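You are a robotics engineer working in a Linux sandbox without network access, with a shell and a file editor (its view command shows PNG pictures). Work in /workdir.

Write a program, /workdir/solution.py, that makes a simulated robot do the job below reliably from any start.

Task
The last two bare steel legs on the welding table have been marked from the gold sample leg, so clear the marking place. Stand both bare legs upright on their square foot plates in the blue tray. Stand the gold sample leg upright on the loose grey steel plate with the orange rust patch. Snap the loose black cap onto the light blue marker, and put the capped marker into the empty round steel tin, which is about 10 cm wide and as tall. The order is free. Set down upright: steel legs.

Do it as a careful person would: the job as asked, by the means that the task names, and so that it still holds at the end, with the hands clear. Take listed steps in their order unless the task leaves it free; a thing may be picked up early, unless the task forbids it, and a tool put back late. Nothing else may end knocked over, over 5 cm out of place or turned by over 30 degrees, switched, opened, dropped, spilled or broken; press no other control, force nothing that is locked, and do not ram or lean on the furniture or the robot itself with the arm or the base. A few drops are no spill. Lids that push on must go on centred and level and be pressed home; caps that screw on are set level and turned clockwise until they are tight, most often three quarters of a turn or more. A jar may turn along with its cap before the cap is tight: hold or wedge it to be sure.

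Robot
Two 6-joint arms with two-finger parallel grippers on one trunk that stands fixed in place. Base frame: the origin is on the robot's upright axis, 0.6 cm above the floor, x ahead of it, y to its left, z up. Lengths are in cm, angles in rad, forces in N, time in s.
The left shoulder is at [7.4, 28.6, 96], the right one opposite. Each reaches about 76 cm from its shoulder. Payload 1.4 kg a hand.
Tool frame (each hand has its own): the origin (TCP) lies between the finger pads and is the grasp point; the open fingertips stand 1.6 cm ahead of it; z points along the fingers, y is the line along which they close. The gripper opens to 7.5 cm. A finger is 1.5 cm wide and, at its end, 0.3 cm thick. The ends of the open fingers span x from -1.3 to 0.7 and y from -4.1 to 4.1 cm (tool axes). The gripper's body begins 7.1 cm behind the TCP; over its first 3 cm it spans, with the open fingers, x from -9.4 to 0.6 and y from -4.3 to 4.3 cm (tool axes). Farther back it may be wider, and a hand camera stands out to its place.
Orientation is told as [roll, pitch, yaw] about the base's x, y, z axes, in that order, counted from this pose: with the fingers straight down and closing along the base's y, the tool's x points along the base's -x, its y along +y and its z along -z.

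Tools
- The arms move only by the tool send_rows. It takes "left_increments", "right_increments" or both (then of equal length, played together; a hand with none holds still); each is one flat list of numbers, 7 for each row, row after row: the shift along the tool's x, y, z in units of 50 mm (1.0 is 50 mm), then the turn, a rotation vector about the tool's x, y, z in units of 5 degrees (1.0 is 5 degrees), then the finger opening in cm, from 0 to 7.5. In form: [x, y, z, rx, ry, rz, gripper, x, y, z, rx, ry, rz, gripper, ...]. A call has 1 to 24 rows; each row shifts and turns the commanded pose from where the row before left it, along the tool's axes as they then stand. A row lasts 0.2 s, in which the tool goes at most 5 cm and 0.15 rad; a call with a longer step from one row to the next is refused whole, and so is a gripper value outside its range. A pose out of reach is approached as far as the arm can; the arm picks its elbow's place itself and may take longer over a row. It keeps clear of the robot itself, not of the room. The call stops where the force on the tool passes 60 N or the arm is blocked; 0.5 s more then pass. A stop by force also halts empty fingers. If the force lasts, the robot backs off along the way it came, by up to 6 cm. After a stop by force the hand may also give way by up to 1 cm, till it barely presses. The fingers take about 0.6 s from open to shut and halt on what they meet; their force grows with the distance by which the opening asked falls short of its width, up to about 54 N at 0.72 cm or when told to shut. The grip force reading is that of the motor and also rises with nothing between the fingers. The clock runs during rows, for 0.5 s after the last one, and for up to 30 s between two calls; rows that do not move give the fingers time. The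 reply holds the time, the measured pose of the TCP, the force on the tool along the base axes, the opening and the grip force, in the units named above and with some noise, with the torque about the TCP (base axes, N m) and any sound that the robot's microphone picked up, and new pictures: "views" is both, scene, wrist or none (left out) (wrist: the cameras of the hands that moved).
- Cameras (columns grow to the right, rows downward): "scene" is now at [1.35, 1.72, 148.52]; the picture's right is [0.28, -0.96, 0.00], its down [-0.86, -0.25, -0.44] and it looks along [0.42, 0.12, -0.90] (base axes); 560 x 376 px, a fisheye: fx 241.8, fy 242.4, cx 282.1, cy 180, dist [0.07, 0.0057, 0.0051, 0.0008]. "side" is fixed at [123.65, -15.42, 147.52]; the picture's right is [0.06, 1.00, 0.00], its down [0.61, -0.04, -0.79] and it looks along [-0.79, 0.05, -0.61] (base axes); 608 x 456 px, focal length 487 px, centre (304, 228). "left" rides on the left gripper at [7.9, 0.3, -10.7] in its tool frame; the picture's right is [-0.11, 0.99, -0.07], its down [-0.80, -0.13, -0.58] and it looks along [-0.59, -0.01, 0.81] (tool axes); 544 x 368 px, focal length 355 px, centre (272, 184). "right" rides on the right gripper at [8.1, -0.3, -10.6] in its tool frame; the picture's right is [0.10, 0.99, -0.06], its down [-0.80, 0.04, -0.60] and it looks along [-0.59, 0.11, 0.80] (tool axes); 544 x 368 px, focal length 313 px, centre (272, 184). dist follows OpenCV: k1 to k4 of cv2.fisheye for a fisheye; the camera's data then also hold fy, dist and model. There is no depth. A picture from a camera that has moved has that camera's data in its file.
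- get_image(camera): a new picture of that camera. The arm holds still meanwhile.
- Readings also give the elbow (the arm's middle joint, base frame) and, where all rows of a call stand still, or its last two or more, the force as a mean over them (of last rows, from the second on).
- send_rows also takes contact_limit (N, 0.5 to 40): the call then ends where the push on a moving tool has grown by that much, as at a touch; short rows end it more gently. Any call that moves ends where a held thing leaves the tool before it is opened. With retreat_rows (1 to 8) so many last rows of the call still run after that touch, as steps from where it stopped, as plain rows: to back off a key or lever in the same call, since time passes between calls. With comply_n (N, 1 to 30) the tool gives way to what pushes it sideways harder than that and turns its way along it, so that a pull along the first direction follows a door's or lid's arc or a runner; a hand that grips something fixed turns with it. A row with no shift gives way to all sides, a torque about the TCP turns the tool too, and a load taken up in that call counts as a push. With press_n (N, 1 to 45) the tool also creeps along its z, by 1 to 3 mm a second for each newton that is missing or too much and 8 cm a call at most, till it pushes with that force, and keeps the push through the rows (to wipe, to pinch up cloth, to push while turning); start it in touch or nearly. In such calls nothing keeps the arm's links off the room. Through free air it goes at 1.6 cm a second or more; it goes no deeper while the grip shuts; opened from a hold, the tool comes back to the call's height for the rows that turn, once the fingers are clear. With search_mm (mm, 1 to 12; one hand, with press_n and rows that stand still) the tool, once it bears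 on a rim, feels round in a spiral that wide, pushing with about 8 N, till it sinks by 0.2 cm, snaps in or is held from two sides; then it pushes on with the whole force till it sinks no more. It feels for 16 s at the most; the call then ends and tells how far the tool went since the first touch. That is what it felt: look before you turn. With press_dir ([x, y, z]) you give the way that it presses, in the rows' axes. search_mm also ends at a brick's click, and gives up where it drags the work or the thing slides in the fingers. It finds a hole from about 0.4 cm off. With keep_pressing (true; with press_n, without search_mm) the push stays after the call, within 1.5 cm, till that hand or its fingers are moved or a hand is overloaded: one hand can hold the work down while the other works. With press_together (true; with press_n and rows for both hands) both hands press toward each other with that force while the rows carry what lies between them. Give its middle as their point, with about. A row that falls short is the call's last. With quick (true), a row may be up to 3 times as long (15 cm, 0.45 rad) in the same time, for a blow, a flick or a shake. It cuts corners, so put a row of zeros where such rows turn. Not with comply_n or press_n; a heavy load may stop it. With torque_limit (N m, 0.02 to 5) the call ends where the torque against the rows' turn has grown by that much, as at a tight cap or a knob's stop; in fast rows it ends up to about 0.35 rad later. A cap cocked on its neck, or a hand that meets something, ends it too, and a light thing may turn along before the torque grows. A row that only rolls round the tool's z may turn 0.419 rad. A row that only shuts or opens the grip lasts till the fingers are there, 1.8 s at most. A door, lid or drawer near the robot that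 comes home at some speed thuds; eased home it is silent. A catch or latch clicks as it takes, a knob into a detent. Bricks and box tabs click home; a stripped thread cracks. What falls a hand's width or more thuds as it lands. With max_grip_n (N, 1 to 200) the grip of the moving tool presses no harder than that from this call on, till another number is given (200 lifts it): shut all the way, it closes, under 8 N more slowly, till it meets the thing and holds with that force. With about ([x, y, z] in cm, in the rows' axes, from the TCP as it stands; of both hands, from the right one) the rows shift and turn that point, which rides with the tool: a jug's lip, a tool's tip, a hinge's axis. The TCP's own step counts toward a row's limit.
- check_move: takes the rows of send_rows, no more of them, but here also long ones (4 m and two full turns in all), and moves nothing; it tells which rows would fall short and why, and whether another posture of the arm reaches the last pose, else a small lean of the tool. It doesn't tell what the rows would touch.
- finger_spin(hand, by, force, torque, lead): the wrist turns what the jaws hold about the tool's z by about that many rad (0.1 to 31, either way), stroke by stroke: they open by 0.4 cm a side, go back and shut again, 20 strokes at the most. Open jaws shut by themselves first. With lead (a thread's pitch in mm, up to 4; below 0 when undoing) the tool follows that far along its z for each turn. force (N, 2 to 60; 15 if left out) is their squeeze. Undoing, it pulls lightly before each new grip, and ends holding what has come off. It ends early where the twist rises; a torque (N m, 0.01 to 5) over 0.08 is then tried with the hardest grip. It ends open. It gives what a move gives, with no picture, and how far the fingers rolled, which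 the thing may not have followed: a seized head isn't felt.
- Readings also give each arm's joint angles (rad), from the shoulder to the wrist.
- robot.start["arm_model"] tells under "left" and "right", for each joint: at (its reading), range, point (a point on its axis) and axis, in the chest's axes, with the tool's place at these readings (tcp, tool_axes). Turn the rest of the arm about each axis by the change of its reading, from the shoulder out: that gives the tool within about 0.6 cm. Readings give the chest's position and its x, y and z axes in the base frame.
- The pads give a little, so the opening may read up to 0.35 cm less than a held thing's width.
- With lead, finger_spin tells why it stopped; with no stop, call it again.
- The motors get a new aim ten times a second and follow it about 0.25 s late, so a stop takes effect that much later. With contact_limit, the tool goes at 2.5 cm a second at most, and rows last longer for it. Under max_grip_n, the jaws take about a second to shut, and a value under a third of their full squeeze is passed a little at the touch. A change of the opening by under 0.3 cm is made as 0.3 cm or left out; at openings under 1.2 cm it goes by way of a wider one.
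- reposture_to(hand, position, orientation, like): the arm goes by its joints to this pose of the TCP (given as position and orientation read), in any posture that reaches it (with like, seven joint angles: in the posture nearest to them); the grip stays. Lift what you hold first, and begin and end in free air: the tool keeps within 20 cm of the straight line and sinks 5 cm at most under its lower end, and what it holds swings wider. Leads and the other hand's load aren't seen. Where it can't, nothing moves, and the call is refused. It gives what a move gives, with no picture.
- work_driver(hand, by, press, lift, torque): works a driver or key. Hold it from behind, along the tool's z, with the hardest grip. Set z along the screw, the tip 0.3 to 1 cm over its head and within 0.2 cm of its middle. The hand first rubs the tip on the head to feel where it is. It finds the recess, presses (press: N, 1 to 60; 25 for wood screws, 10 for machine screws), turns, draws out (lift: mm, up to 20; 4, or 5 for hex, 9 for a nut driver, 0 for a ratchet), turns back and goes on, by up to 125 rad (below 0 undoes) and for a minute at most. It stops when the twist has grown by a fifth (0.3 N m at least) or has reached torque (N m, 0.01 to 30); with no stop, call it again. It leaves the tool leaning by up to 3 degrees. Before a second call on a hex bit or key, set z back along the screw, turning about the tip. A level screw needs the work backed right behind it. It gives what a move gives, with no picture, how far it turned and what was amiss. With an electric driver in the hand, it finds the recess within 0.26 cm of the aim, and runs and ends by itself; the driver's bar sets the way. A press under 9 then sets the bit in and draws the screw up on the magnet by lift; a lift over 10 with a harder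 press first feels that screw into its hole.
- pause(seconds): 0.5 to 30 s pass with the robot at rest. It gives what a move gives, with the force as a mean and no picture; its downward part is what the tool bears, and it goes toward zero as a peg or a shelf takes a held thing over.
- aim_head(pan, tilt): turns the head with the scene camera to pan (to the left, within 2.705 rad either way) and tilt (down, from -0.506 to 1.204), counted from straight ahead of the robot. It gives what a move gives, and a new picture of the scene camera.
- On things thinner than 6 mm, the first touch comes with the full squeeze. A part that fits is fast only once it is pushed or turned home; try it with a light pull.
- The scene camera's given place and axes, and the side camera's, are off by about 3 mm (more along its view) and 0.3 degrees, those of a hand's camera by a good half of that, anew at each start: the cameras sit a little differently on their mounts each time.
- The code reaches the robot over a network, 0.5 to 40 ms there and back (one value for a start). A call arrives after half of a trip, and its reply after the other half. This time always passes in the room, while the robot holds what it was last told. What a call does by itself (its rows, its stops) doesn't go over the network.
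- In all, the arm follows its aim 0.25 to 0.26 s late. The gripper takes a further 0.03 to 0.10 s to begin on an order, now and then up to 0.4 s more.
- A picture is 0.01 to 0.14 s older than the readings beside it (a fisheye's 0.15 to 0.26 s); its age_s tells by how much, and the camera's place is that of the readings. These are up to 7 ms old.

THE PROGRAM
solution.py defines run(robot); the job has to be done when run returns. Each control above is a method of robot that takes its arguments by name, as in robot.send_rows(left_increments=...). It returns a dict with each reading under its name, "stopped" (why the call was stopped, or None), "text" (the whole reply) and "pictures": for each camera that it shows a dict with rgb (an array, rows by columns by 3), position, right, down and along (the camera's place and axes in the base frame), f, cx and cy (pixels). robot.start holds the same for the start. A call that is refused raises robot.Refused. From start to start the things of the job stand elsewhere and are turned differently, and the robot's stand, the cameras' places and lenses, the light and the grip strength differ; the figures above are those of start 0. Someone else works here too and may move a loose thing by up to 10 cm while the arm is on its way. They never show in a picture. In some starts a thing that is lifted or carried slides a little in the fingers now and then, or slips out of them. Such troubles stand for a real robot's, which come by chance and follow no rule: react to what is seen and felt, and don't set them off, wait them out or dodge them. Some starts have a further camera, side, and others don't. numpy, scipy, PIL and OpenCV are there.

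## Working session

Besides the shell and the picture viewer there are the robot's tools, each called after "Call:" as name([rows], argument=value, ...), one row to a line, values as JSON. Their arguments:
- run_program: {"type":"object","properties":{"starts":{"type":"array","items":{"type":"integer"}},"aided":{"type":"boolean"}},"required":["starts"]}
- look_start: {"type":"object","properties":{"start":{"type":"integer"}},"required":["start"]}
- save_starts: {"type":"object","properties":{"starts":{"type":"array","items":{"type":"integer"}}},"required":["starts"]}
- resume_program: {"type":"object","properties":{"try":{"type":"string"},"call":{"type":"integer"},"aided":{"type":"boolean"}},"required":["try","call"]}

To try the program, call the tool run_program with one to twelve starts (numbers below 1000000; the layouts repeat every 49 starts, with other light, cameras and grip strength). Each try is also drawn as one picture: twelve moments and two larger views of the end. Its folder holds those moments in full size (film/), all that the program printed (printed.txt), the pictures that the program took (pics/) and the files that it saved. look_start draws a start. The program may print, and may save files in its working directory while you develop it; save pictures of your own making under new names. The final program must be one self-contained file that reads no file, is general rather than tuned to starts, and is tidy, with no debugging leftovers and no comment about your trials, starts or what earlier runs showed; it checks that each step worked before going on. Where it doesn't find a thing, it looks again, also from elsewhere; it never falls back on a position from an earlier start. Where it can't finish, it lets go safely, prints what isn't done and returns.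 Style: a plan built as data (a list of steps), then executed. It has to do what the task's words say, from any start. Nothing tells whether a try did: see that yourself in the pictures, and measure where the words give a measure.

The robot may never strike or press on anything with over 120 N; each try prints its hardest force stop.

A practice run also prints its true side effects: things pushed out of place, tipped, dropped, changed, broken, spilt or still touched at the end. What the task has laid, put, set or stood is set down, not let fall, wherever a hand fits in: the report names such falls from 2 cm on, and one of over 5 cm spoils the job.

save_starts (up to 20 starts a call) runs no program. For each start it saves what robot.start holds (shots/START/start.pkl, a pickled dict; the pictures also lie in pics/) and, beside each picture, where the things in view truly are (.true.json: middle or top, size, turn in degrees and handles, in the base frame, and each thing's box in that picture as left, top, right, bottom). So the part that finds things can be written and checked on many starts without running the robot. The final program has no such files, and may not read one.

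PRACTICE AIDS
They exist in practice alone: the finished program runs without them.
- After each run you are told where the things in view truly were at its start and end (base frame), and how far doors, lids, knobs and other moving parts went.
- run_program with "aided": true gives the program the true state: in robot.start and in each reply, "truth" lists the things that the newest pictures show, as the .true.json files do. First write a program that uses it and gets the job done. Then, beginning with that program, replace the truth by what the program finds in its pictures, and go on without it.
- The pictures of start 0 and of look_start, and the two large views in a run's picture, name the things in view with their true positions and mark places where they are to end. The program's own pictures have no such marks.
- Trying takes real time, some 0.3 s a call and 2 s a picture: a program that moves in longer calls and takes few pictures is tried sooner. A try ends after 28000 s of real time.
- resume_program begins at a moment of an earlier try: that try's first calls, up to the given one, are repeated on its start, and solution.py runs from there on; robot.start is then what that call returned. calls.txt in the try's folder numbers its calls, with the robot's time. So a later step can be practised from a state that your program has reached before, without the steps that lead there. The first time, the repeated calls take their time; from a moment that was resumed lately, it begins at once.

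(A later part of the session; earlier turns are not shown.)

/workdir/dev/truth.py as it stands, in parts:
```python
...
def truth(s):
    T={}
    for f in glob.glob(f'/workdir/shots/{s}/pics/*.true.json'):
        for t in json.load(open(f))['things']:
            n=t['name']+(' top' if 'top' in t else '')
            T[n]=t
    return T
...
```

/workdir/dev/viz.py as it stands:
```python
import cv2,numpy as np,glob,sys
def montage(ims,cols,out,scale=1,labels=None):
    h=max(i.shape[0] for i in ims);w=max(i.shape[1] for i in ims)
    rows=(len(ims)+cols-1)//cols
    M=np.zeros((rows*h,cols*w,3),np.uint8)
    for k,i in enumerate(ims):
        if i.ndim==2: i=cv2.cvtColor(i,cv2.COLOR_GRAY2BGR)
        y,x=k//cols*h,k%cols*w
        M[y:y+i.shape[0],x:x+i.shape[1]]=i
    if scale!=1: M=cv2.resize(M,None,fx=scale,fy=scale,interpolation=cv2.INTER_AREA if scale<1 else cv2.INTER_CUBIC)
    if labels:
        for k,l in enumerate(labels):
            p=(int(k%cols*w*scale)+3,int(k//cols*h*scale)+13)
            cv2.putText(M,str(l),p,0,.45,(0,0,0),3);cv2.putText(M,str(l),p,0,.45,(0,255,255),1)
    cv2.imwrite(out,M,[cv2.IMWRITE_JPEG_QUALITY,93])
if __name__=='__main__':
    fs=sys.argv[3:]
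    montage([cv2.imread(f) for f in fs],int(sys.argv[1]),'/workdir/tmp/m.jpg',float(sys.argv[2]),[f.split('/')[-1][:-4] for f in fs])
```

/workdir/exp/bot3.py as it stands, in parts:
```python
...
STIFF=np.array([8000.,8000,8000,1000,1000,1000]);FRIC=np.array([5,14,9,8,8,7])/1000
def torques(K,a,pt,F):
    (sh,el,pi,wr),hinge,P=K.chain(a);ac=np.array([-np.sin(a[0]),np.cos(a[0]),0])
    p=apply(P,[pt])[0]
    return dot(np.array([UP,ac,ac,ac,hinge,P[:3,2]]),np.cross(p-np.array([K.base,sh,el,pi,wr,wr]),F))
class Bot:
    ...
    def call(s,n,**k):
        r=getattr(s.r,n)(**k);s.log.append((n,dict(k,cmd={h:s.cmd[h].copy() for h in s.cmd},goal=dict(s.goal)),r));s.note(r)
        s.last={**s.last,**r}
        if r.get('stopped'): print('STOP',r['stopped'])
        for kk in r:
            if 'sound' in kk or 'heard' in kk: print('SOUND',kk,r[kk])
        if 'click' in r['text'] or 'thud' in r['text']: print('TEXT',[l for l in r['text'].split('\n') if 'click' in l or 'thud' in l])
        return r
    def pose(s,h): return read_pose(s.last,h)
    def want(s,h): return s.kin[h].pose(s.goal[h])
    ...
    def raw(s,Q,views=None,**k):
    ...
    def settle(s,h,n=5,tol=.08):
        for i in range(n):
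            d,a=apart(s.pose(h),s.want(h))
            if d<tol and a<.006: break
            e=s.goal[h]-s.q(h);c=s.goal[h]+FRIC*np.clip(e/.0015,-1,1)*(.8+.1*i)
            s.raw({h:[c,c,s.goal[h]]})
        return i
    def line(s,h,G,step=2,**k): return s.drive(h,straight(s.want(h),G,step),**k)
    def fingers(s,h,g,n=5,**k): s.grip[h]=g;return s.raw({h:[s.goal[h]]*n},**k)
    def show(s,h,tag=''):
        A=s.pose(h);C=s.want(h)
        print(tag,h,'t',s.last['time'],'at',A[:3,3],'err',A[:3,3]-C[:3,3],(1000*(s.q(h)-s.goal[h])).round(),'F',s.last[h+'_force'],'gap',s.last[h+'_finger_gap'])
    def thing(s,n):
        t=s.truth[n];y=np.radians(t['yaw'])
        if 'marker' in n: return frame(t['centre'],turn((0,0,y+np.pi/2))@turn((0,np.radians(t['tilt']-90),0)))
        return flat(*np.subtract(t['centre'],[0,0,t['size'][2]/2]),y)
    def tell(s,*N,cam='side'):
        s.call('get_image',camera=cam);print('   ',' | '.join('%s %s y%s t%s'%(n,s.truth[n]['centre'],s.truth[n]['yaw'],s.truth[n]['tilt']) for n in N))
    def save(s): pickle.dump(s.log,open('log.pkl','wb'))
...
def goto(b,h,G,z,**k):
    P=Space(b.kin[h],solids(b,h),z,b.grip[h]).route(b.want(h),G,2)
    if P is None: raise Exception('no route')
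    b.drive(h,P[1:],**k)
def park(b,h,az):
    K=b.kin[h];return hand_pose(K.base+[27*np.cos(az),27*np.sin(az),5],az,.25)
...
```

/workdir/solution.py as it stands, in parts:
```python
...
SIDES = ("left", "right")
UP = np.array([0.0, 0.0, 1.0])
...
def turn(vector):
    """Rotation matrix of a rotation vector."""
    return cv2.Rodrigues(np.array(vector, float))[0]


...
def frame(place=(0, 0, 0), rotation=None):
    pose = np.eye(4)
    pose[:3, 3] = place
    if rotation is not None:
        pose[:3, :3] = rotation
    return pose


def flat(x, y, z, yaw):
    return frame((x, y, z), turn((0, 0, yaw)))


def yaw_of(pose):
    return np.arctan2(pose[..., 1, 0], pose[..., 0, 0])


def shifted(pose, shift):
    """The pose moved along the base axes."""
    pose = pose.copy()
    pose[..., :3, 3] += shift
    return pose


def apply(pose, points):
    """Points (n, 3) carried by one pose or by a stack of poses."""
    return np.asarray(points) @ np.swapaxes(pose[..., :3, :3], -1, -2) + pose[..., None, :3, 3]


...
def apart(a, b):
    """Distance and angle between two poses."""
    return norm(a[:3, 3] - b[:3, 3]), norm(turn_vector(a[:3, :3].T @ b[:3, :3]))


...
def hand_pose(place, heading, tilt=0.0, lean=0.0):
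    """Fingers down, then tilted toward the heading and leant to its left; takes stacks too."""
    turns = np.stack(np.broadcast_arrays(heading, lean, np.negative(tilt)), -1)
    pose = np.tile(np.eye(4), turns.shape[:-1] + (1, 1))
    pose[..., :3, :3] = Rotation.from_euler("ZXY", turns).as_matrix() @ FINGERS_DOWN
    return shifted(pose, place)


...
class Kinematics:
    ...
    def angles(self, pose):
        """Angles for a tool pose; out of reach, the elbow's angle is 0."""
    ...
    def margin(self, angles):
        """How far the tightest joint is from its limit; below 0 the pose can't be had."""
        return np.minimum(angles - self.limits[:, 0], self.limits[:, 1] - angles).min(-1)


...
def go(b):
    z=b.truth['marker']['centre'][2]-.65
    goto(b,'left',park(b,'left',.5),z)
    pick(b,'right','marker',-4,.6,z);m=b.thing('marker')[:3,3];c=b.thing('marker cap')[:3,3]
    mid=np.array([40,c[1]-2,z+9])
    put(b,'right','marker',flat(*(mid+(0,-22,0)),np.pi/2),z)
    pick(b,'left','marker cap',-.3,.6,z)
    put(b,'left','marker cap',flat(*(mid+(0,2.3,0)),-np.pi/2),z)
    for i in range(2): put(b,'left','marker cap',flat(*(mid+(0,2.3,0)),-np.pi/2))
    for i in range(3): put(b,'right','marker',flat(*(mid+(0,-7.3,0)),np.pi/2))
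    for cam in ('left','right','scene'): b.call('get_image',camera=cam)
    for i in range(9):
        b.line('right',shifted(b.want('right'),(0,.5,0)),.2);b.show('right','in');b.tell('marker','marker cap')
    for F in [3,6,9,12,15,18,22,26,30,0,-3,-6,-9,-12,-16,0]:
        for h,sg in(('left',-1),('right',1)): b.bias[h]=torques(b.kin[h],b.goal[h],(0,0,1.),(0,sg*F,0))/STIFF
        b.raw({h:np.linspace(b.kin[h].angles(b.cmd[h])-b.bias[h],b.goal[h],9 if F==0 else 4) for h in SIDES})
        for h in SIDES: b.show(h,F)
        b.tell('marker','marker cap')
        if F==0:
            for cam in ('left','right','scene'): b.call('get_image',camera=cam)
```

View /workdir/tmp/m.jpg

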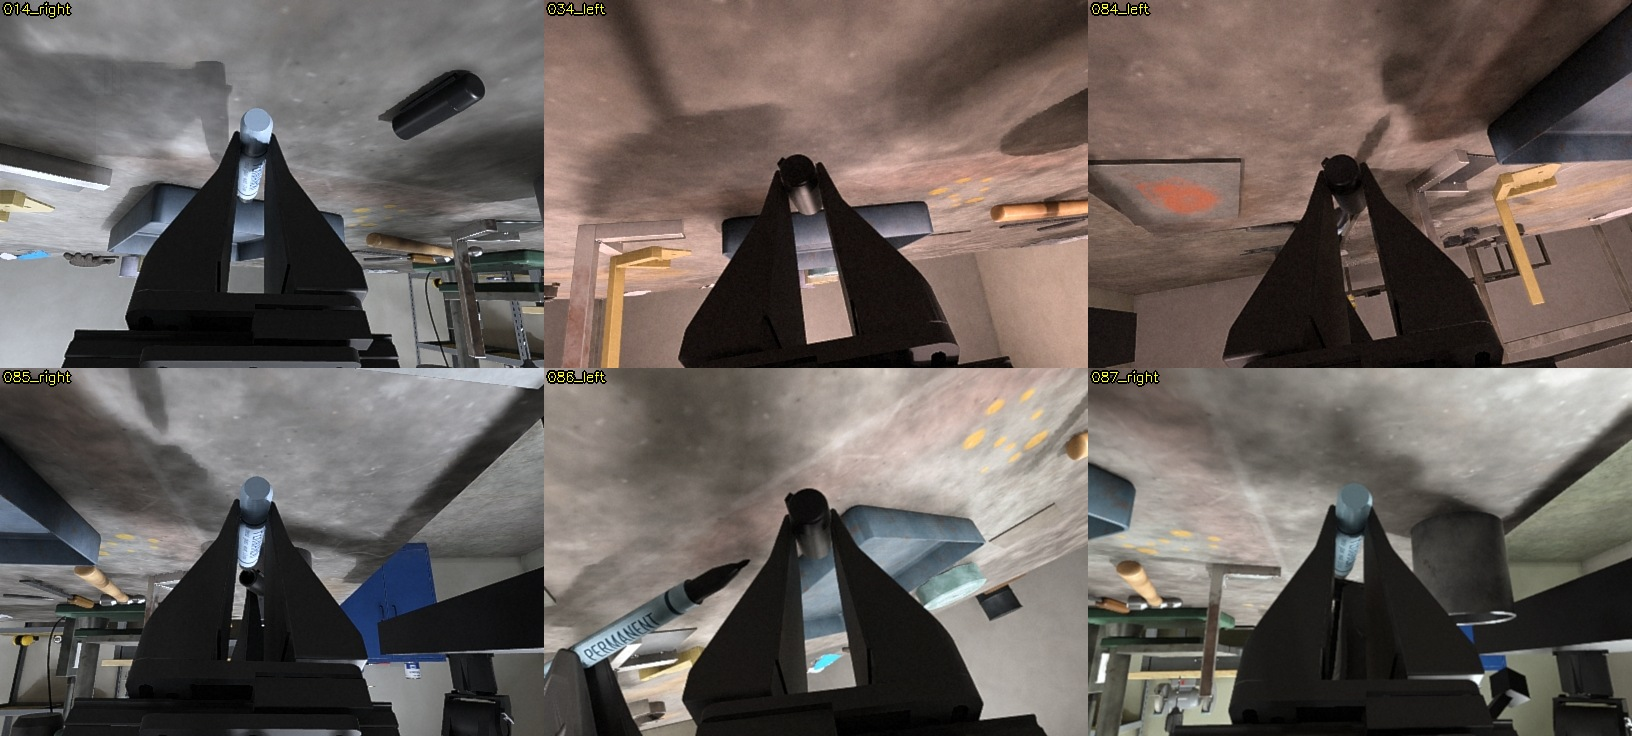

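```bash
cd /workdir && cat > exp/e5.py <<'E'
def grab(b,h,n,x,dh,tilt,z):
    M=b.thing(n);c=apply(M,[(x,0,0)])[0];c[2]=z+.7
    G=hand_pose(c,yaw_of(M)+dh,tilt)@frame((0,0,-1.0))
    b.grip[h]=4;goto(b,h,shifted(G,5*UP),z,views='wrist');b.settle(h,2)
    b.line(h,shifted(G,-.8*UP),.8);b.show(h,'down')
    b.line(h,shifted(G,(b.pose(h)[2,3]-G[2,3]+.1)*UP));b.fingers(h,0);b.show(h,'shut');b.tell(n,cam=h)
def go(b):
    z=b.truth['marker']['centre'][2]-.65;h='right';C='marker cap';K=b.kin[h]
    goto(b,'left',park(b,'left',1.5),z)
    grab(b,h,C,0,0,.1,z);P=b.want(h);d=P[:3,3]-K.base;az=np.arctan2(d[1],d[0])
    b.line(h,shifted(P,1.5*UP));G=hand_pose(P[:3,3],az-1.5,.1);b.line(h,shifted(G,1.5*UP),3);b.line(h,G,.5);b.fingers(h,4);b.line(h,shifted(G,5*UP));b.tell(C,cam=h)
    grab(b,h,C,0,np.pi,-.2,z);rel=inv(b.pose(h))@b.thing(C)
    b.line(h,shifted(b.want(h),5*UP))
    b.call('get_image',camera='side');M=b.thing('marker');T=M@flat(6.3+2.3+.8,0,.12,np.pi);ax=M[:3,0];side=M[:3,1]
    goto(b,h,shifted(T@inv(rel),4*UP),z);b.line(h,shifted(T@inv(rel),UP+ax),1)
    for up in (1,.4,.1,0):
        b.settle(h,3);b.tell('marker',C,cam=h);c=np.array(b.truth[C]['centre'])
        R=turn(side*np.radians(b.truth[C]['tilt']-90))
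        b.line(h,frame(T[:3,3]+up*UP,R)@frame(-c)@b.pose(h),.5)
    b.settle(h,3);b.tell('marker',C,cam=h)
    def tell(tag):
        b.show(h,tag);b.tell('marker',C,cam=h);print('      dist %.2f'%norm(np.subtract(b.truth[C]['centre'],b.truth['marker']['centre'])))
    for i in range(9):
        b.line(h,shifted(b.want(h),-.5*ax),.2);tell('in')
    c=np.array(b.truth[C]['centre']);m=np.array(b.truth['marker']['centre']);butt=m-6.3*ax+(b.pose(h)@rel)[:3,3]-c;P=b.want(h)
    for a in np.linspace(0,1,7)[1:]:
        b.line(h,frame(butt,turn(-side*a*np.pi/2))@frame(-butt-ax*a*.5)@P,1);tell('up %.2f %.2f'%(a,K.margin(b.goal[h])))
    for F in [3,6,9,12,15,18,22,26,30,0]:
        old=b.bias[h];b.bias[h]=torques(K,b.goal[h],rel[:3,3],-F*UP)/STIFF
        dz=min(0,b.pose(h)[2,3]-b.want(h)[2,3]);g0=b.goal[h];b.goal[h]=K.angles(shifted(b.want(h),dz*UP))
        r=b.raw({h:np.linspace(g0+old-b.bias[h],b.goal[h],9 if F==0 else 4)});tell(F)
        if r['stopped']: return
    b.line(h,shifted(b.want(h),2*UP),1);tell('lift')
E
cat src/00*.py src/10*.py src/20*.py src/25*.py exp/bot3.py exp/e5.py > solution.py
cat >> solution.py <<'E'
import builtins
_f=open('out.txt','w')
def print(*a): builtins.print(*a,file=_f,flush=True)
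E
```

```text
(no output)
```

Call:
run_program(starts=[8,3], aided=true)

```text
start 8: the program crashed; ended at 57 s after 27 calls; force stops 0; side effects: marker/cap is still touched; picture: runs/008_start8/film.png
truly, at the start (base frame, cm): fresh steel leg middle [59.4, -20.6, 80.2], turned -16.0 degrees; blue steel tray top [73.2, -0.7, 71.6], turned 173.0 degrees; marked steel leg middle [55.0, 36.6, 80.2], turned 118.0 degrees; gold sample leg middle [74.2, -25.8, 80.2], turned 27.0 degrees; rusty plate middle [27.9, -19.9, 71.6], turned 83.0 degrees; marker middle [42.5, -6.4, 72.0], turned -69.0 degrees; quench tin middle [37.3, 22.0, 76.3], turned 142.0 degrees; marker cap middle [36.0, 0.0, 72.0], turned -88.0 degrees; tape scrap middle [51.2, -63.5, 71.5], its own corners [[49.5, -62.3, 71.4], [50.8, -65.5, 71.8], [53.0, -64.6, 71.8], [51.7, -61.4, 71.4]], 100% lying open
truly, at the end (base frame, cm): fresh steel leg middle [59.4, -20.6, 80.2], turned -16.0 degrees; blue steel tray top [73.2, -0.7, 71.6], turned 173.0 degrees; marked steel leg middle [55.0, 36.6, 80.2], turned 118.0 degrees; gold sample leg middle [74.2, -25.8, 80.2], turned 27.0 degrees; rusty plate middle [27.9, -19.9, 71.6], turned 83.0 degrees; marker middle [40.0, -1.2, 72.0], turned -29.0 degrees; quench tin middle [37.3, 22.0, 76.3], turned 142.0 degrees; marker cap middle [35.6, -1.6, 76.6], turned -138.0 degrees; blue steel tray middle [73.2, -0.7, 73.3], turned 173.0 degrees
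Traceback (most recent call last):
  File "solution.py", line 528, in run
    try: go(b)
         ~~^^^
  File "solution.py", line 544, in go
    goto(b,h,shifted(T@inv(rel),4*UP),z);b.line(h,shifted(T@inv(rel),UP+ax),1)
    ~~~~^^^^^^^^^^^^^^^^^^^^^^^^^^^^^^^^
  File "solution.py", line 510, in goto
    if P is None: raise Exception('no route')
                  ^^^^^^^^^^^^^^^^^^^^^^^^^^^
Exception: no route

start 3: the program crashed; ended at 57 s after 27 calls; force stops 1, the hardest at 60 N; side effects: marker/cap is still touched; picture: runs/008_start3/film.png
truly, at the start (base frame, cm): fresh steel leg middle [62.1, -25.8, 81.8], turned 20.0 degrees; blue steel tray top [73.6, -1.8, 73.2], turned 118.0 degrees; marked steel leg middle [54.4, 34.8, 81.8], turned 76.0 degrees; gold sample leg middle [74.1, -32.1, 81.8], turned -108.0 degrees; rusty plate middle [36.1, -17.0, 73.2], turned -42.0 degrees; marker middle [43.4, 0.0, 73.6], turned -75.0 degrees; quench tin middle [27.0, 15.8, 77.9], turned -28.0 degrees; marker cap middle [35.7, 5.5, 73.6], turned -91.0 degrees; tape scrap middle [47.1, -58.8, 73.1], its own corners [[45.4, -57.5, 72.9], [46.5, -60.9, 73.4], [48.8, -60.1, 73.4], [47.7, -56.7, 72.9]], 100% lying open
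truly, at the end (base frame, cm): fresh steel leg middle [62.1, -25.8, 81.8], turned 20.0 degrees; blue steel tray top [73.6, -1.8, 73.2], turned 118.0 degrees; marked steel leg middle [54.4, 34.8, 81.8], turned 76.0 degrees; gold sample leg middle [74.1, -32.1, 81.8], turned -108.0 degrees; rusty plate middle [36.1, -17.0, 73.2], turned -42.0 degrees; marker middle [43.4, 0.0, 73.6], turned -75.0 degrees; quench tin middle [26.5, 17.7, 77.9], turned -29.0 degrees; marker cap middle [35.8, 5.0, 78.8], turned -124.0 degrees; blue steel tray middle [73.6, -1.8, 74.9], turned 118.0 degrees
Traceback (most recent call last):
  File "solution.py", line 528, in run
    try: go(b)
         ~~^^^
  File "solution.py", line 544, in go
    goto(b,h,shifted(T@inv(rel),4*UP),z);b.line(h,shifted(T@inv(rel),UP+ax),1)
    ~~~~^^^^^^^^^^^^^^^^^^^^^^^^^^^^^^^^
  File "solution.py", line 510, in goto
    if P is None: raise Exception('no route')
                  ^^^^^^^^^^^^^^^^^^^^^^^^^^^
Exception: no route
```

```bash
cd /workdir && cut -c1-150 runs/008_start8/out.txt
```

```text
down right t 22.4 at [35.83  0.11 73.3 ] err [-0.07  0.11  1.05] [  4. -27.   2.  21.  -3.   0.] F [3.4, 3.0, 3.1] gap 3.99
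shut right t 25.6 at [35.74 -0.06 73.44] err [-0.16 -0.06  0.04] [ 2. -1.  1.  6. -0. -1.] F [1.5, 1.0, 0.7] gap 1.53
    marker cap [35.9, -1.1, 72.0] y-90.0 t90
    marker cap [36.3, -1.0, 72.1] y-133.0 t90
down right t 51.6 at [35.96 -1.06 73.37] err [-0.19 -0.2   1.14] [  4. -29.   6.  32.  -8.   4.] F [-4.6, -5.8, 6.5] gap 4.02
shut right t 54.7 at [36.27 -0.64 73.54] err [0.12 0.22 0.07] [ 1. -0. -3. -5. -0.  1.] F [1.2, 1.5, 0.3] gap 1.46
    marker cap [35.8, -1.4, 72.1] y-139.0 t90
```

```bash
cd /workdir && cat > exp/tail.py <<'E'
import builtins
_f=open('out.txt','w')
def print(*a): builtins.print(*a,file=_f,flush=True)
E
cat > exp/e6.py <<'E'
def grab(b,h,n,x,dh,tilt,z):
    M=b.thing(n);c=apply(M,[(x,0,0)])[0];c[2]=z+.7
    G=hand_pose(c,yaw_of(M)+dh,tilt)@frame((0,0,-1.0))
    b.grip[h]=4;goto(b,h,shifted(G,5*UP),z,views='wrist');b.settle(h,2)
    b.line(h,shifted(G,-.8*UP),.8);b.show(h,'down')
    b.line(h,shifted(G,(b.pose(h)[2,3]-G[2,3]+.1)*UP));b.fingers(h,0);b.show(h,'shut');b.tell(n,cam=h)
def go(b):
    z=b.truth['marker']['centre'][2]-.65;h='right';C='marker cap';N='marker';K=b.kin[h]
    goto(b,'left',park(b,'left',1.5),z)
    grab(b,h,C,0,0,.55,z);P=shifted(b.want(h),(-4,0,0));d=P[:3,3]-K.base;az=np.arctan2(d[1],d[0])
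    b.line(h,shifted(b.want(h),2.5*UP));G=hand_pose(P[:3,3],az-1.8,.55);b.line(h,shifted(G,2.5*UP),3);b.line(h,G,.5);b.tell(C,cam=h);b.fingers(h,4);b.line(h,shifted(G,5*UP));b.tell(C,cam=h)
    grab(b,h,N,-3,0,.55,z);rel=inv(b.pose(h))@b.thing(N)
    b.line(h,shifted(b.want(h),5*UP))
    b.call('get_image',camera='side');M=b.thing(C);T=M@flat(6.3+2.3+.8,0,0,np.pi);ax=M[:3,0];side=M[:3,1]
    goto(b,h,shifted(T@inv(rel),4*UP),z);b.line(h,shifted(T@inv(rel),UP+ax),1)
    for up in (1,.4,.1,0):
        b.settle(h,3);b.tell(N,C,cam='side');c=np.array(b.truth[N]['centre'])
        R=turn(side*np.radians(b.truth[N]['tilt']-90))
        b.line(h,frame(T[:3,3]+up*UP,R)@frame(-c)@b.pose(h),.5)
    b.settle(h,3);b.tell(N,C,cam=h)
    def tell(tag):
        b.show(h,tag);b.call('get_image',camera=h);b.tell(N,C);print('      dist %.2f'%norm(np.subtract(b.truth[C]['centre'],b.truth[N]['centre'])))
    for i in range(7):
        b.line(h,shifted(b.want(h),-.7*ax),.2);tell('in')
    c=np.array(b.truth[C]['centre']);m=np.array(b.truth[N]['centre']);butt=c-2.3*ax+(b.pose(h)@rel)[:3,3]-m;P=b.want(h)
    for a in np.linspace(0,1,7)[1:]:
        b.line(h,frame(butt,turn(-side*a*np.pi/2))@frame(-butt-ax*a*.8)@P,1);tell('up %.2f %.2f'%(a,K.margin(b.goal[h])))
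    for F in [3,6,10,15,20,25,30,0]:
        old=b.bias[h];b.bias[h]=torques(K,b.goal[h],rel[:3,3],-F*UP)/STIFF
        dz=min(0,b.pose(h)[2,3]-b.want(h)[2,3]);g0=b.goal[h];b.goal[h]=K.angles(shifted(b.want(h),dz*UP))
        r=b.raw({h:np.linspace(g0+old-b.bias[h],b.goal[h],9 if F==0 else 4)});tell(F)
        if r['stopped'] or apart(b.pose(h),b.want(h))[0]>3: return
    b.line(h,shifted(b.want(h),2*UP),1);tell('lift')
E
cat src/00*.py src/10*.py src/20*.py src/25*.py exp/bot3.py exp/e6.py exp/tail.py > solution.py
```

```text
(no output)
```

Call:
run_program(starts=[6,7], aided=true)

```text
start 6: the program ran to its end; ended at 105 s after 93 calls; force stops 0; side effects: marker is still touched; picture: runs/009_start6/film.png
truly, at the start (base frame, cm): fresh steel leg middle [62.4, -31.3, 80.5], turned -162.0 degrees; blue steel tray top [76.2, 0.3, 71.9], turned 161.0 degrees; marked steel leg middle [61.9, 25.9, 80.5], turned 67.0 degrees; gold sample leg middle [76.7, -26.5, 80.5], turned -12.0 degrees; rusty plate middle [43.9, -23.8, 71.9], turned -165.0 degrees; marker middle [46.7, -4.4, 72.3], turned -86.0 degrees; quench tin middle [40.8, 22.5, 76.6], turned -15.0 degrees; marker cap middle [38.6, 1.7, 72.3], turned -84.0 degrees
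truly, at the end (base frame, cm): fresh steel leg middle [62.4, -31.3, 80.5], turned -162.0 degrees; blue steel tray top [76.2, 0.3, 71.9], turned 161.0 degrees; marked steel leg middle [61.9, 25.9, 80.5], turned 67.0 degrees; gold sample leg middle [76.7, -26.5, 80.5], turned -12.0 degrees; rusty plate middle [43.9, -23.8, 71.9], turned -165.0 degrees; marker middle [42.7, -6.3, 77.8], turned -7.0 degrees; quench tin middle [40.8, 22.5, 76.6], turned -15.0 degrees; marker cap middle [35.3, -1.3, 72.4], turned -142.0 degrees; blue steel tray middle [76.2, 0.3, 73.6], turned 161.0 degrees; wire welder plug middle [25.4, -21.7, 40.6], turned -84.0 degrees

start 7: the program ran to its end; ended at 124 s after 116 calls; force stops 0; side effects: marker is still touched; picture: runs/009_start7/film.png
truly, at the start (base frame, cm): fresh steel leg middle [64.4, -29.7, 81.5], turned -99.0 degrees; blue steel tray top [72.4, -3.1, 72.8], turned -162.0 degrees; marked steel leg middle [62.7, 38.9, 81.5], turned 46.0 degrees; gold sample leg middle [79.3, -30.7, 81.5], turned -92.0 degrees; rusty plate middle [46.0, -29.9, 72.8], turned 115.0 degrees; marker middle [47.3, -11.2, 73.2], turned -73.0 degrees; quench tin middle [44.3, 17.3, 77.6], turned 115.0 degrees; marker cap middle [40.7, -4.8, 73.3], turned -88.0 degrees
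truly, at the end (base frame, cm): fresh steel leg middle [64.4, -29.7, 81.5], turned -99.0 degrees; blue steel tray top [72.4, -3.1, 72.8], turned -162.0 degrees; marked steel leg middle [62.7, 38.9, 81.5], turned 46.0 degrees; gold sample leg middle [79.3, -30.7, 81.5], turned -92.0 degrees; rusty plate middle [46.0, -29.9, 72.8], turned 115.0 degrees; marker middle [35.5, -1.6, 80.8], turned -54.0 degrees; quench tin middle [44.3, 17.3, 77.6], turned 115.0 degrees; marker cap middle [35.3, -1.5, 75.4], turned -83.0 degrees; blue steel tray middle [72.4, -3.1, 74.6], turned -162.0 degrees
```

```bash
cd /workdir && for s in 6 7; do python3 - <<E
import re
t=open('runs/009_start$s/out.txt').read()
t=re.sub(r'\n\s+',' ',t);t=re.sub(r'right t [\d.]+ at \[[^]]*\] ','',t);t=re.sub(r'\] \[[^]]*\] F',']F',t);t=re.sub(' +',' ',t).replace('marker cap','C').replace('marker','M')
print(t)
E
done
```

```text
down err [-0.03 1.07 1.99]F [-5.9, -3.0, 11.1] gap 4.0
shut err [0.03 0.75 0.06]F [1.7, 3.0, -0.1] gap 1.48 C [38.7, 0.5, 72.4] y-87.0 t90 C [35.3, -1.0, 73.2] y-120.0 t96 C [35.3, -1.3, 72.4] y-142.0 t90
down err [0. 0.16 1.91]F [-7.0, -5.3, 12.3] gap 3.96
shut err [0.14 0.18 0.09]F [0.7, 1.7, 0.0] gap 1.15 M [47.0, -6.0, 72.3] y92.0 t90 M [43.5, -10.3, 74.4] y27.0 t85 | C [35.3, -1.3, 72.4] y-142.0 t90 M [41.5, -9.0, 73.4] y16.0 t79 | C [35.3, -1.3, 72.4] y-142.0 t90 M [41.7, -8.6, 73.9] y3.0 t75 | C [35.3, -1.3, 72.4] y-142.0 t90 M [41.7, -8.2, 74.8] y-13.0 t69 | C [35.3, -1.3, 72.4] y-142.0 t90 M [42.7, -6.9, 76.3] y-17.0 t64 | C [35.3, -1.3, 72.4] y-142.0 t90
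in err [1.24 1.17 5.56]F [-1.9, 4.4, 24.4] gap 1.19 M [42.7, -6.9, 76.3] y-17.0 t64 | C [35.3, -1.3, 72.4] y-142.0 t90 dist 10.07
in err [1.68 0.74 5.61]F [-1.3, -2.2, 24.3] gap 1.19 M [42.7, -6.9, 76.3] y-18.0 t64 | C [35.3, -1.3, 72.4] y-142.0 t90 dist 10.07
in err [2.1 0.31 5.59]F [0.0, 2.3, 24.0] gap 1.19 M [42.7, -6.8, 76.4] y-17.0 t64 | C [35.3, -1.3, 72.4] y-142.0 t90 dist 10.05
in err [2.62 0.22 5.63]F [-0.8, 0.5, 23.1] gap 1.19 M [42.7, -6.8, 76.6] y-15.0 t64 | C [35.3, -1.3, 72.4] y-142.0 t90 dist 10.13
in err [3.03 0.02 5.59]F [1.2, 3.6, 22.8] gap 1.19 M [42.7, -6.7, 76.7] y-15.0 t63 | C [35.3, -1.3, 72.4] y-142.0 t90 dist 10.12
in err [ 3.55 -0.17 5.65]F [1.0, 3.0, 23.3] gap 1.19 M [42.7, -6.7, 76.9] y-13.0 t62 | C [35.3, -1.3, 72.4] y-142.0 t90 dist 10.21
in err [ 4.11 -0.27 5.73]F [1.4, 1.4, 25.2] gap 1.19 M [42.7, -6.5, 77.2] y-13.0 t62 | C [35.3, -1.3, 72.4] y-142.0 t90 dist 10.24
up 0.17 -1.10 err [5.39 2.91 3.25]F [2.2, 3.9, 26.1] gap 1.19 M [42.7, -6.5, 77.3] y-12.0 t61 | C [35.3, -1.3, 72.4] y-142.0 t90 dist 10.29
up 0.33 -1.75 err [6.19 4.24 0.9 ]F [0.3, 0.9, 26.9] gap 1.19 M [42.8, -6.4, 77.4] y-11.0 t61 | C [35.3, -1.3, 72.4] y-142.0 t90 dist 10.36
up 0.50 -1.50 err [ 6.71 4.57 -1.09]F [0.2, -0.7, 27.7] gap 1.19 M [42.8, -6.3, 77.5] y-11.0 t61 | C [35.3, -1.3, 72.4] y-142.0 t90 dist 10.36
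up 0.67 -1.34 err [ 7.35 4.25 -2.69]F [0.1, -0.9, 27.8] gap 1.19 M [42.8, -6.3, 77.6] y-10.0 t60 | C [35.3, -1.3, 72.4] y-142.0 t90 dist 10.41
up 0.83 -1.23 err [ 8.09 3.65 -3.82]F [-0.3, 3.5, 27.8] gap 1.19 M [42.8, -6.2, 77.7] y-9.0 t60 | C [35.3, -1.3, 72.4] y-142.0 t90 dist 10.41
up 1.00 -1.15 err [ 8.79 2.65 -4.54]F [0.3, 2.1, 28.3] gap 1.19 M [42.8, -6.2, 77.7] y-9.0 t60 | C [35.3, -1.3, 72.4] y-142.0 t90 dist 10.41
3 err [ 9.55 4.51 -2.85]F [1.3, 2.1, 29.2] gap 1.19 M [42.7, -6.3, 77.8] y-7.0 t60 | C [35.3, -1.3, 72.4] y-142.0 t90 dist 10.44

down err [ 0.05 -0.11 1.28]F [-4.0, -2.7, 9.7] gap 3.98
shut err [ 0.09 -0.04 0.02]F [-0.6, -0.9, 0.0] gap 1.43 C [40.8, -5.5, 73.3] y-85.0 t90 C [36.8, -5.5, 73.5] y-127.0 t93 C [36.6, -5.7, 73.3] y-147.0 t90
down err [-0.16 0.09 1.32]F [-2.6, -1.3, 10.6] gap 4.01
shut err [-0.07 0.11 0.04]F [0.1, -0.3, 1.5] gap 1.22 M [47.4, -11.5, 73.2] y-71.0 t90 M [41.9, -14.7, 74.0] y-90.0 t93 | C [36.6, -5.7, 73.3] y-147.0 t90 M [41.5, -13.6, 74.1] y-140.0 t90 | C [36.6, -5.7, 73.3] y-147.0 t90 M [41.7, -13.6, 73.7] y-140.0 t90 | C [36.6, -5.7, 73.3] y-147.0 t90 M [41.7, -13.6, 73.5] y-139.0 t90 | C [36.6, -5.7, 73.3] y-147.0 t90 M [41.8, -13.6, 73.3] y-138.0 t90 | C [36.6, -5.7, 73.3] y-147.0 t90
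in err [-0.01 -0.02 -0.07]F [-0.6, 0.3, 0.3] gap 1.22 M [41.3, -13.0, 73.2] y-145.0 t90 | C [36.6, -5.7, 73.3] y-147.0 t90 dist 8.68
in err [ 0.01 0.1 -0.06]F [1.7, 0.5, 0.4] gap 1.22 M [41.0, -12.3, 73.2] y-143.0 t90 | C [36.6, -5.7, 73.3] y-147.0 t90 dist 7.93
in err [-0.14 0.02 0.01]F [-2.3, -0.6, -0.2] gap 1.22 M [40.5, -11.9, 73.3] y-141.0 t90 | C [36.5, -5.7, 73.3] y-151.0 t90 dist 7.38
in err [-0.03 0.05 -0.01]F [-2.5, -0.2, 1.0] gap 1.22 M [40.3, -11.3, 73.2] y-142.0 t90 | C [36.5, -5.7, 73.3] y-151.0 t90 dist 6.77
in err [-0.05 -0. 0.04]F [-2.0, 0.2, 0.2] gap 1.22 M [39.8, -10.7, 73.3] y-137.0 t90 | C [36.5, -5.7, 73.3] y-150.0 t90 dist 5.99
in err [-0.04 0.11 0. ]F [-1.7, -1.2, -0.6] gap 1.22 M [39.5, -10.0, 73.2] y-145.0 t90 | C [36.1, -5.1, 73.3] y-151.0 t89 dist 5.96
in err [-0.01 0.15 0.02]F [3.7, 0.6, -0.1] gap 1.22 M [39.1, -9.5, 73.2] y-142.0 t90 | C [35.8, -4.5, 73.3] y-155.0 t89 dist 5.99
up 0.17 0.39 err [-0.04 -0.01 -0.32]F [0.4, -0.7, -0.4] gap 1.22 M [39.0, -9.3, 75.3] y-65.0 t106 | C [35.8, -4.6, 73.7] y-113.0 t103 dist 5.91
up 0.33 0.55 err [ 0.04 0.02 -0.08]F [-1.5, -1.1, 0.6] gap 1.22 M [38.7, -8.4, 77.8] y-59.0 t121 | C [35.4, -3.9, 74.2] y-92.0 t121 dist 6.64
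up 0.50 0.66 err [ 0. 0.01 -0.05]F [-1.5, -2.5, -0.3] gap 1.22 M [38.1, -7.1, 79.6] y-57.0 t136 | C [35.2, -3.3, 74.5] y-73.0 t134 dist 6.99
up 0.67 0.50 err [ 0.02 0.08 -0.05]F [-0.3, -1.6, -0.7] gap 1.22 M [37.3, -5.2, 81.0] y-56.0 t151 | C [35.1, -2.7, 74.8] y-75.0 t147 dist 7.04
up 0.83 0.25 err [-0. 0.11 -0.08]F [-1.3, -3.7, -0.4] gap 1.22 M [36.3, -3.2, 81.7] y-55.0 t166 | C [35.0, -2.1, 74.9] y-75.0 t158 dist 7.01
up 1.00 -0.13 err [ 0.39 -0.6 -0.14]F [-1.3, -6.2, 0.3] gap 1.22 M [35.6, -1.7, 81.7] y-55.0 t176 | C [34.9, -1.7, 74.9] y-76.0 t161 dist 6.84
3 err [ 0.06 -0.6 -1.16]F [-1.4, -6.7, 1.9] gap 1.22 M [35.3, -1.7, 80.5] y-56.0 t175 | C [35.2, -1.3, 74.9] y-84.0 t176 dist 5.62
6 err [ 0.16 -0.41 -0.26]F [0.6, 1.1, 5.8] gap 1.22 M [35.6, -1.6, 80.5] y-55.0 t176 | C [35.3, -1.3, 74.9] y-84.0 t176 dist 5.62
10 err [ 0.16 -0.32 -0.18]F [0.1, 0.9, 9.9] gap 1.22 M [35.6, -1.5, 80.5] y-55.0 t177 | C [35.4, -1.3, 74.9] y-84.0 t177 dist 5.61
15 err [ 0.06 -0.3 -0.17]F [-1.6, -2.8, 16.4] gap 1.22 M [35.5, -1.4, 80.4] y-54.0 t177 | C [35.3, -1.2, 74.9] y-84.0 t179 dist 5.51
SOUND heard snap
20 err [-0.01 -0.22 -0.19]F [-2.4, -9.2, 22.3] gap 1.22 M [35.5, -1.4, 80.4] y-54.0 t177 | C [35.4, -1.2, 74.9] y-84.0 t177 dist 5.50
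25 err [-0.09 -0.09 -0.15]F [-2.7, -7.9, 29.1] gap 1.22 M [35.6, -1.3, 80.4] y-54.0 t177 | C [35.4, -1.2, 74.9] y-84.0 t177 dist 5.50
30 err [-0.08 -0.06 -0.13]F [-0.8, -3.6, 32.6] gap 1.22 M [35.6, -1.3, 80.4] y-54.0 t177 | C [35.4, -1.2, 74.9] y-84.0 t177 dist 5.50
0 err [ 0.55 -0.47 0.79]F [1.1, 4.9, 1.4] gap 1.22 M [35.7, -1.5, 80.4] y-53.0 t179 | C [35.6, -1.5, 74.9] y-83.0 t179 dist 5.50
lift err [ 0.36 -0.62 -0.59]F [1.9, 5.2, -1.2] gap 1.22 M [35.5, -1.6, 80.8] y-54.0 t177 | C [35.3, -1.5, 75.4] y-83.0 t177 dist 5.40
```

```bash
cd /workdir && F=($(ls runs/009_start7/pics/*_right.png)); echo ${#F[@]}; python3 dev/viz.py 3 1 ${F[1]} ${F[4]} ${F[5]} ${F[7]} ${F[9]} ${F[12]} ${F[17]} ${F[23]} ${F[29]}
```

```text
30
```

View /workdir/tmp/m.jpg

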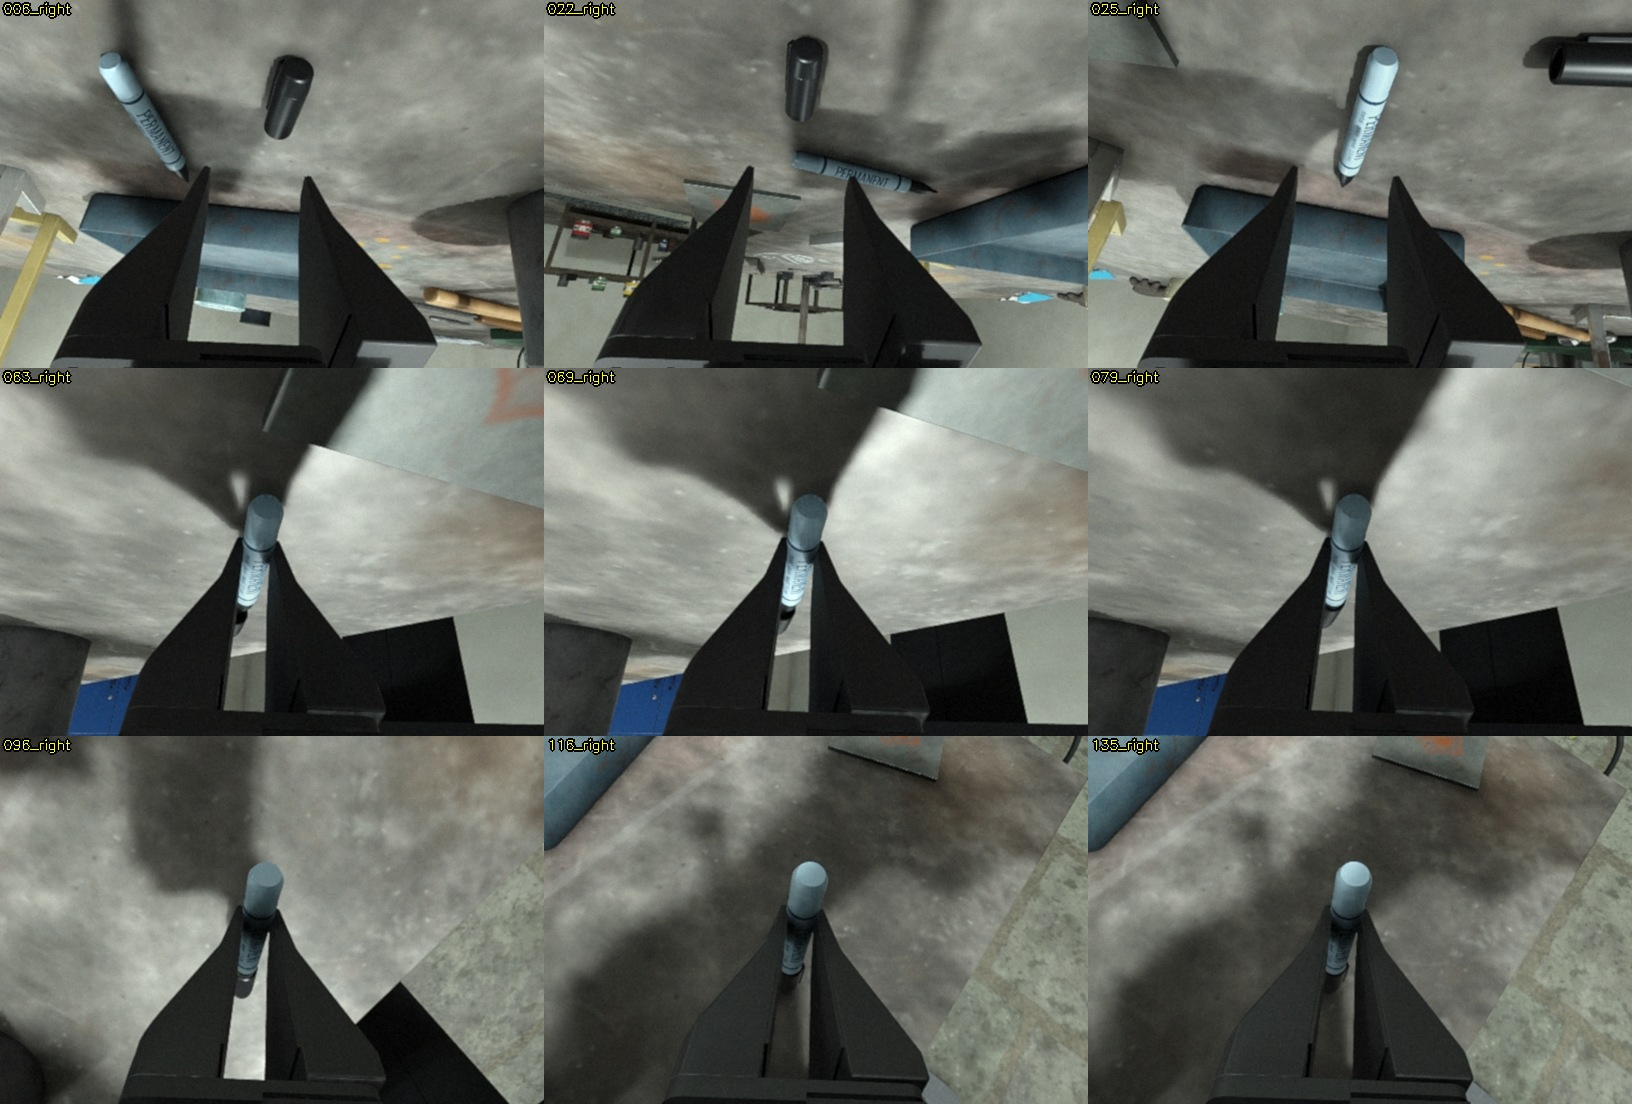

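```bash
cd /workdir && cat > exp/e7.py <<'E'
def st(b,h,az,r,z,tilt,dh=0):
    K=b.kin[h];return hand_pose([*(K.base[:2]+[r*np.cos(az),r*np.sin(az)]),z],az+dh,tilt)
def go(b):
    z=72;c=b.truth['blue steel tray'];c=np.array(c.get('centre',c.get('top')));rot=np.arctan2(c[1],c[0])<-.5
    goto(b,'left',park(b,'left',1.5),z);goto(b,'right',park(b,'right',-1.7),z)
    b.call('aim_head',pan=0.,tilt=.95)
    if rot:
        b.call('aim_head',pan=-.9,tilt=.95)
        goto(b,'right',park(b,'right',.9),z);b.call('aim_head',pan=-.9,tilt=.95)
        for az in (-.5,-1.3): goto(b,'right',st(b,'right',az,24,99,-.45),z,views='wrist')
    m=(c+b.truth['marker']['centre'])/2
    for h in SIDES[rot*1:]:
        az=np.arctan2(*(m-b.kin[h].base)[1::-1])
        goto(b,h,st(b,h,az,25,99,.15),z,views='both')
        if h=='left': goto(b,h,park(b,h,1.5),z)
E
cat src/00*.py src/10*.py src/20*.py src/25*.py exp/bot3.py exp/e7.py exp/tail.py > solution.py
```

```text
(no output)
```

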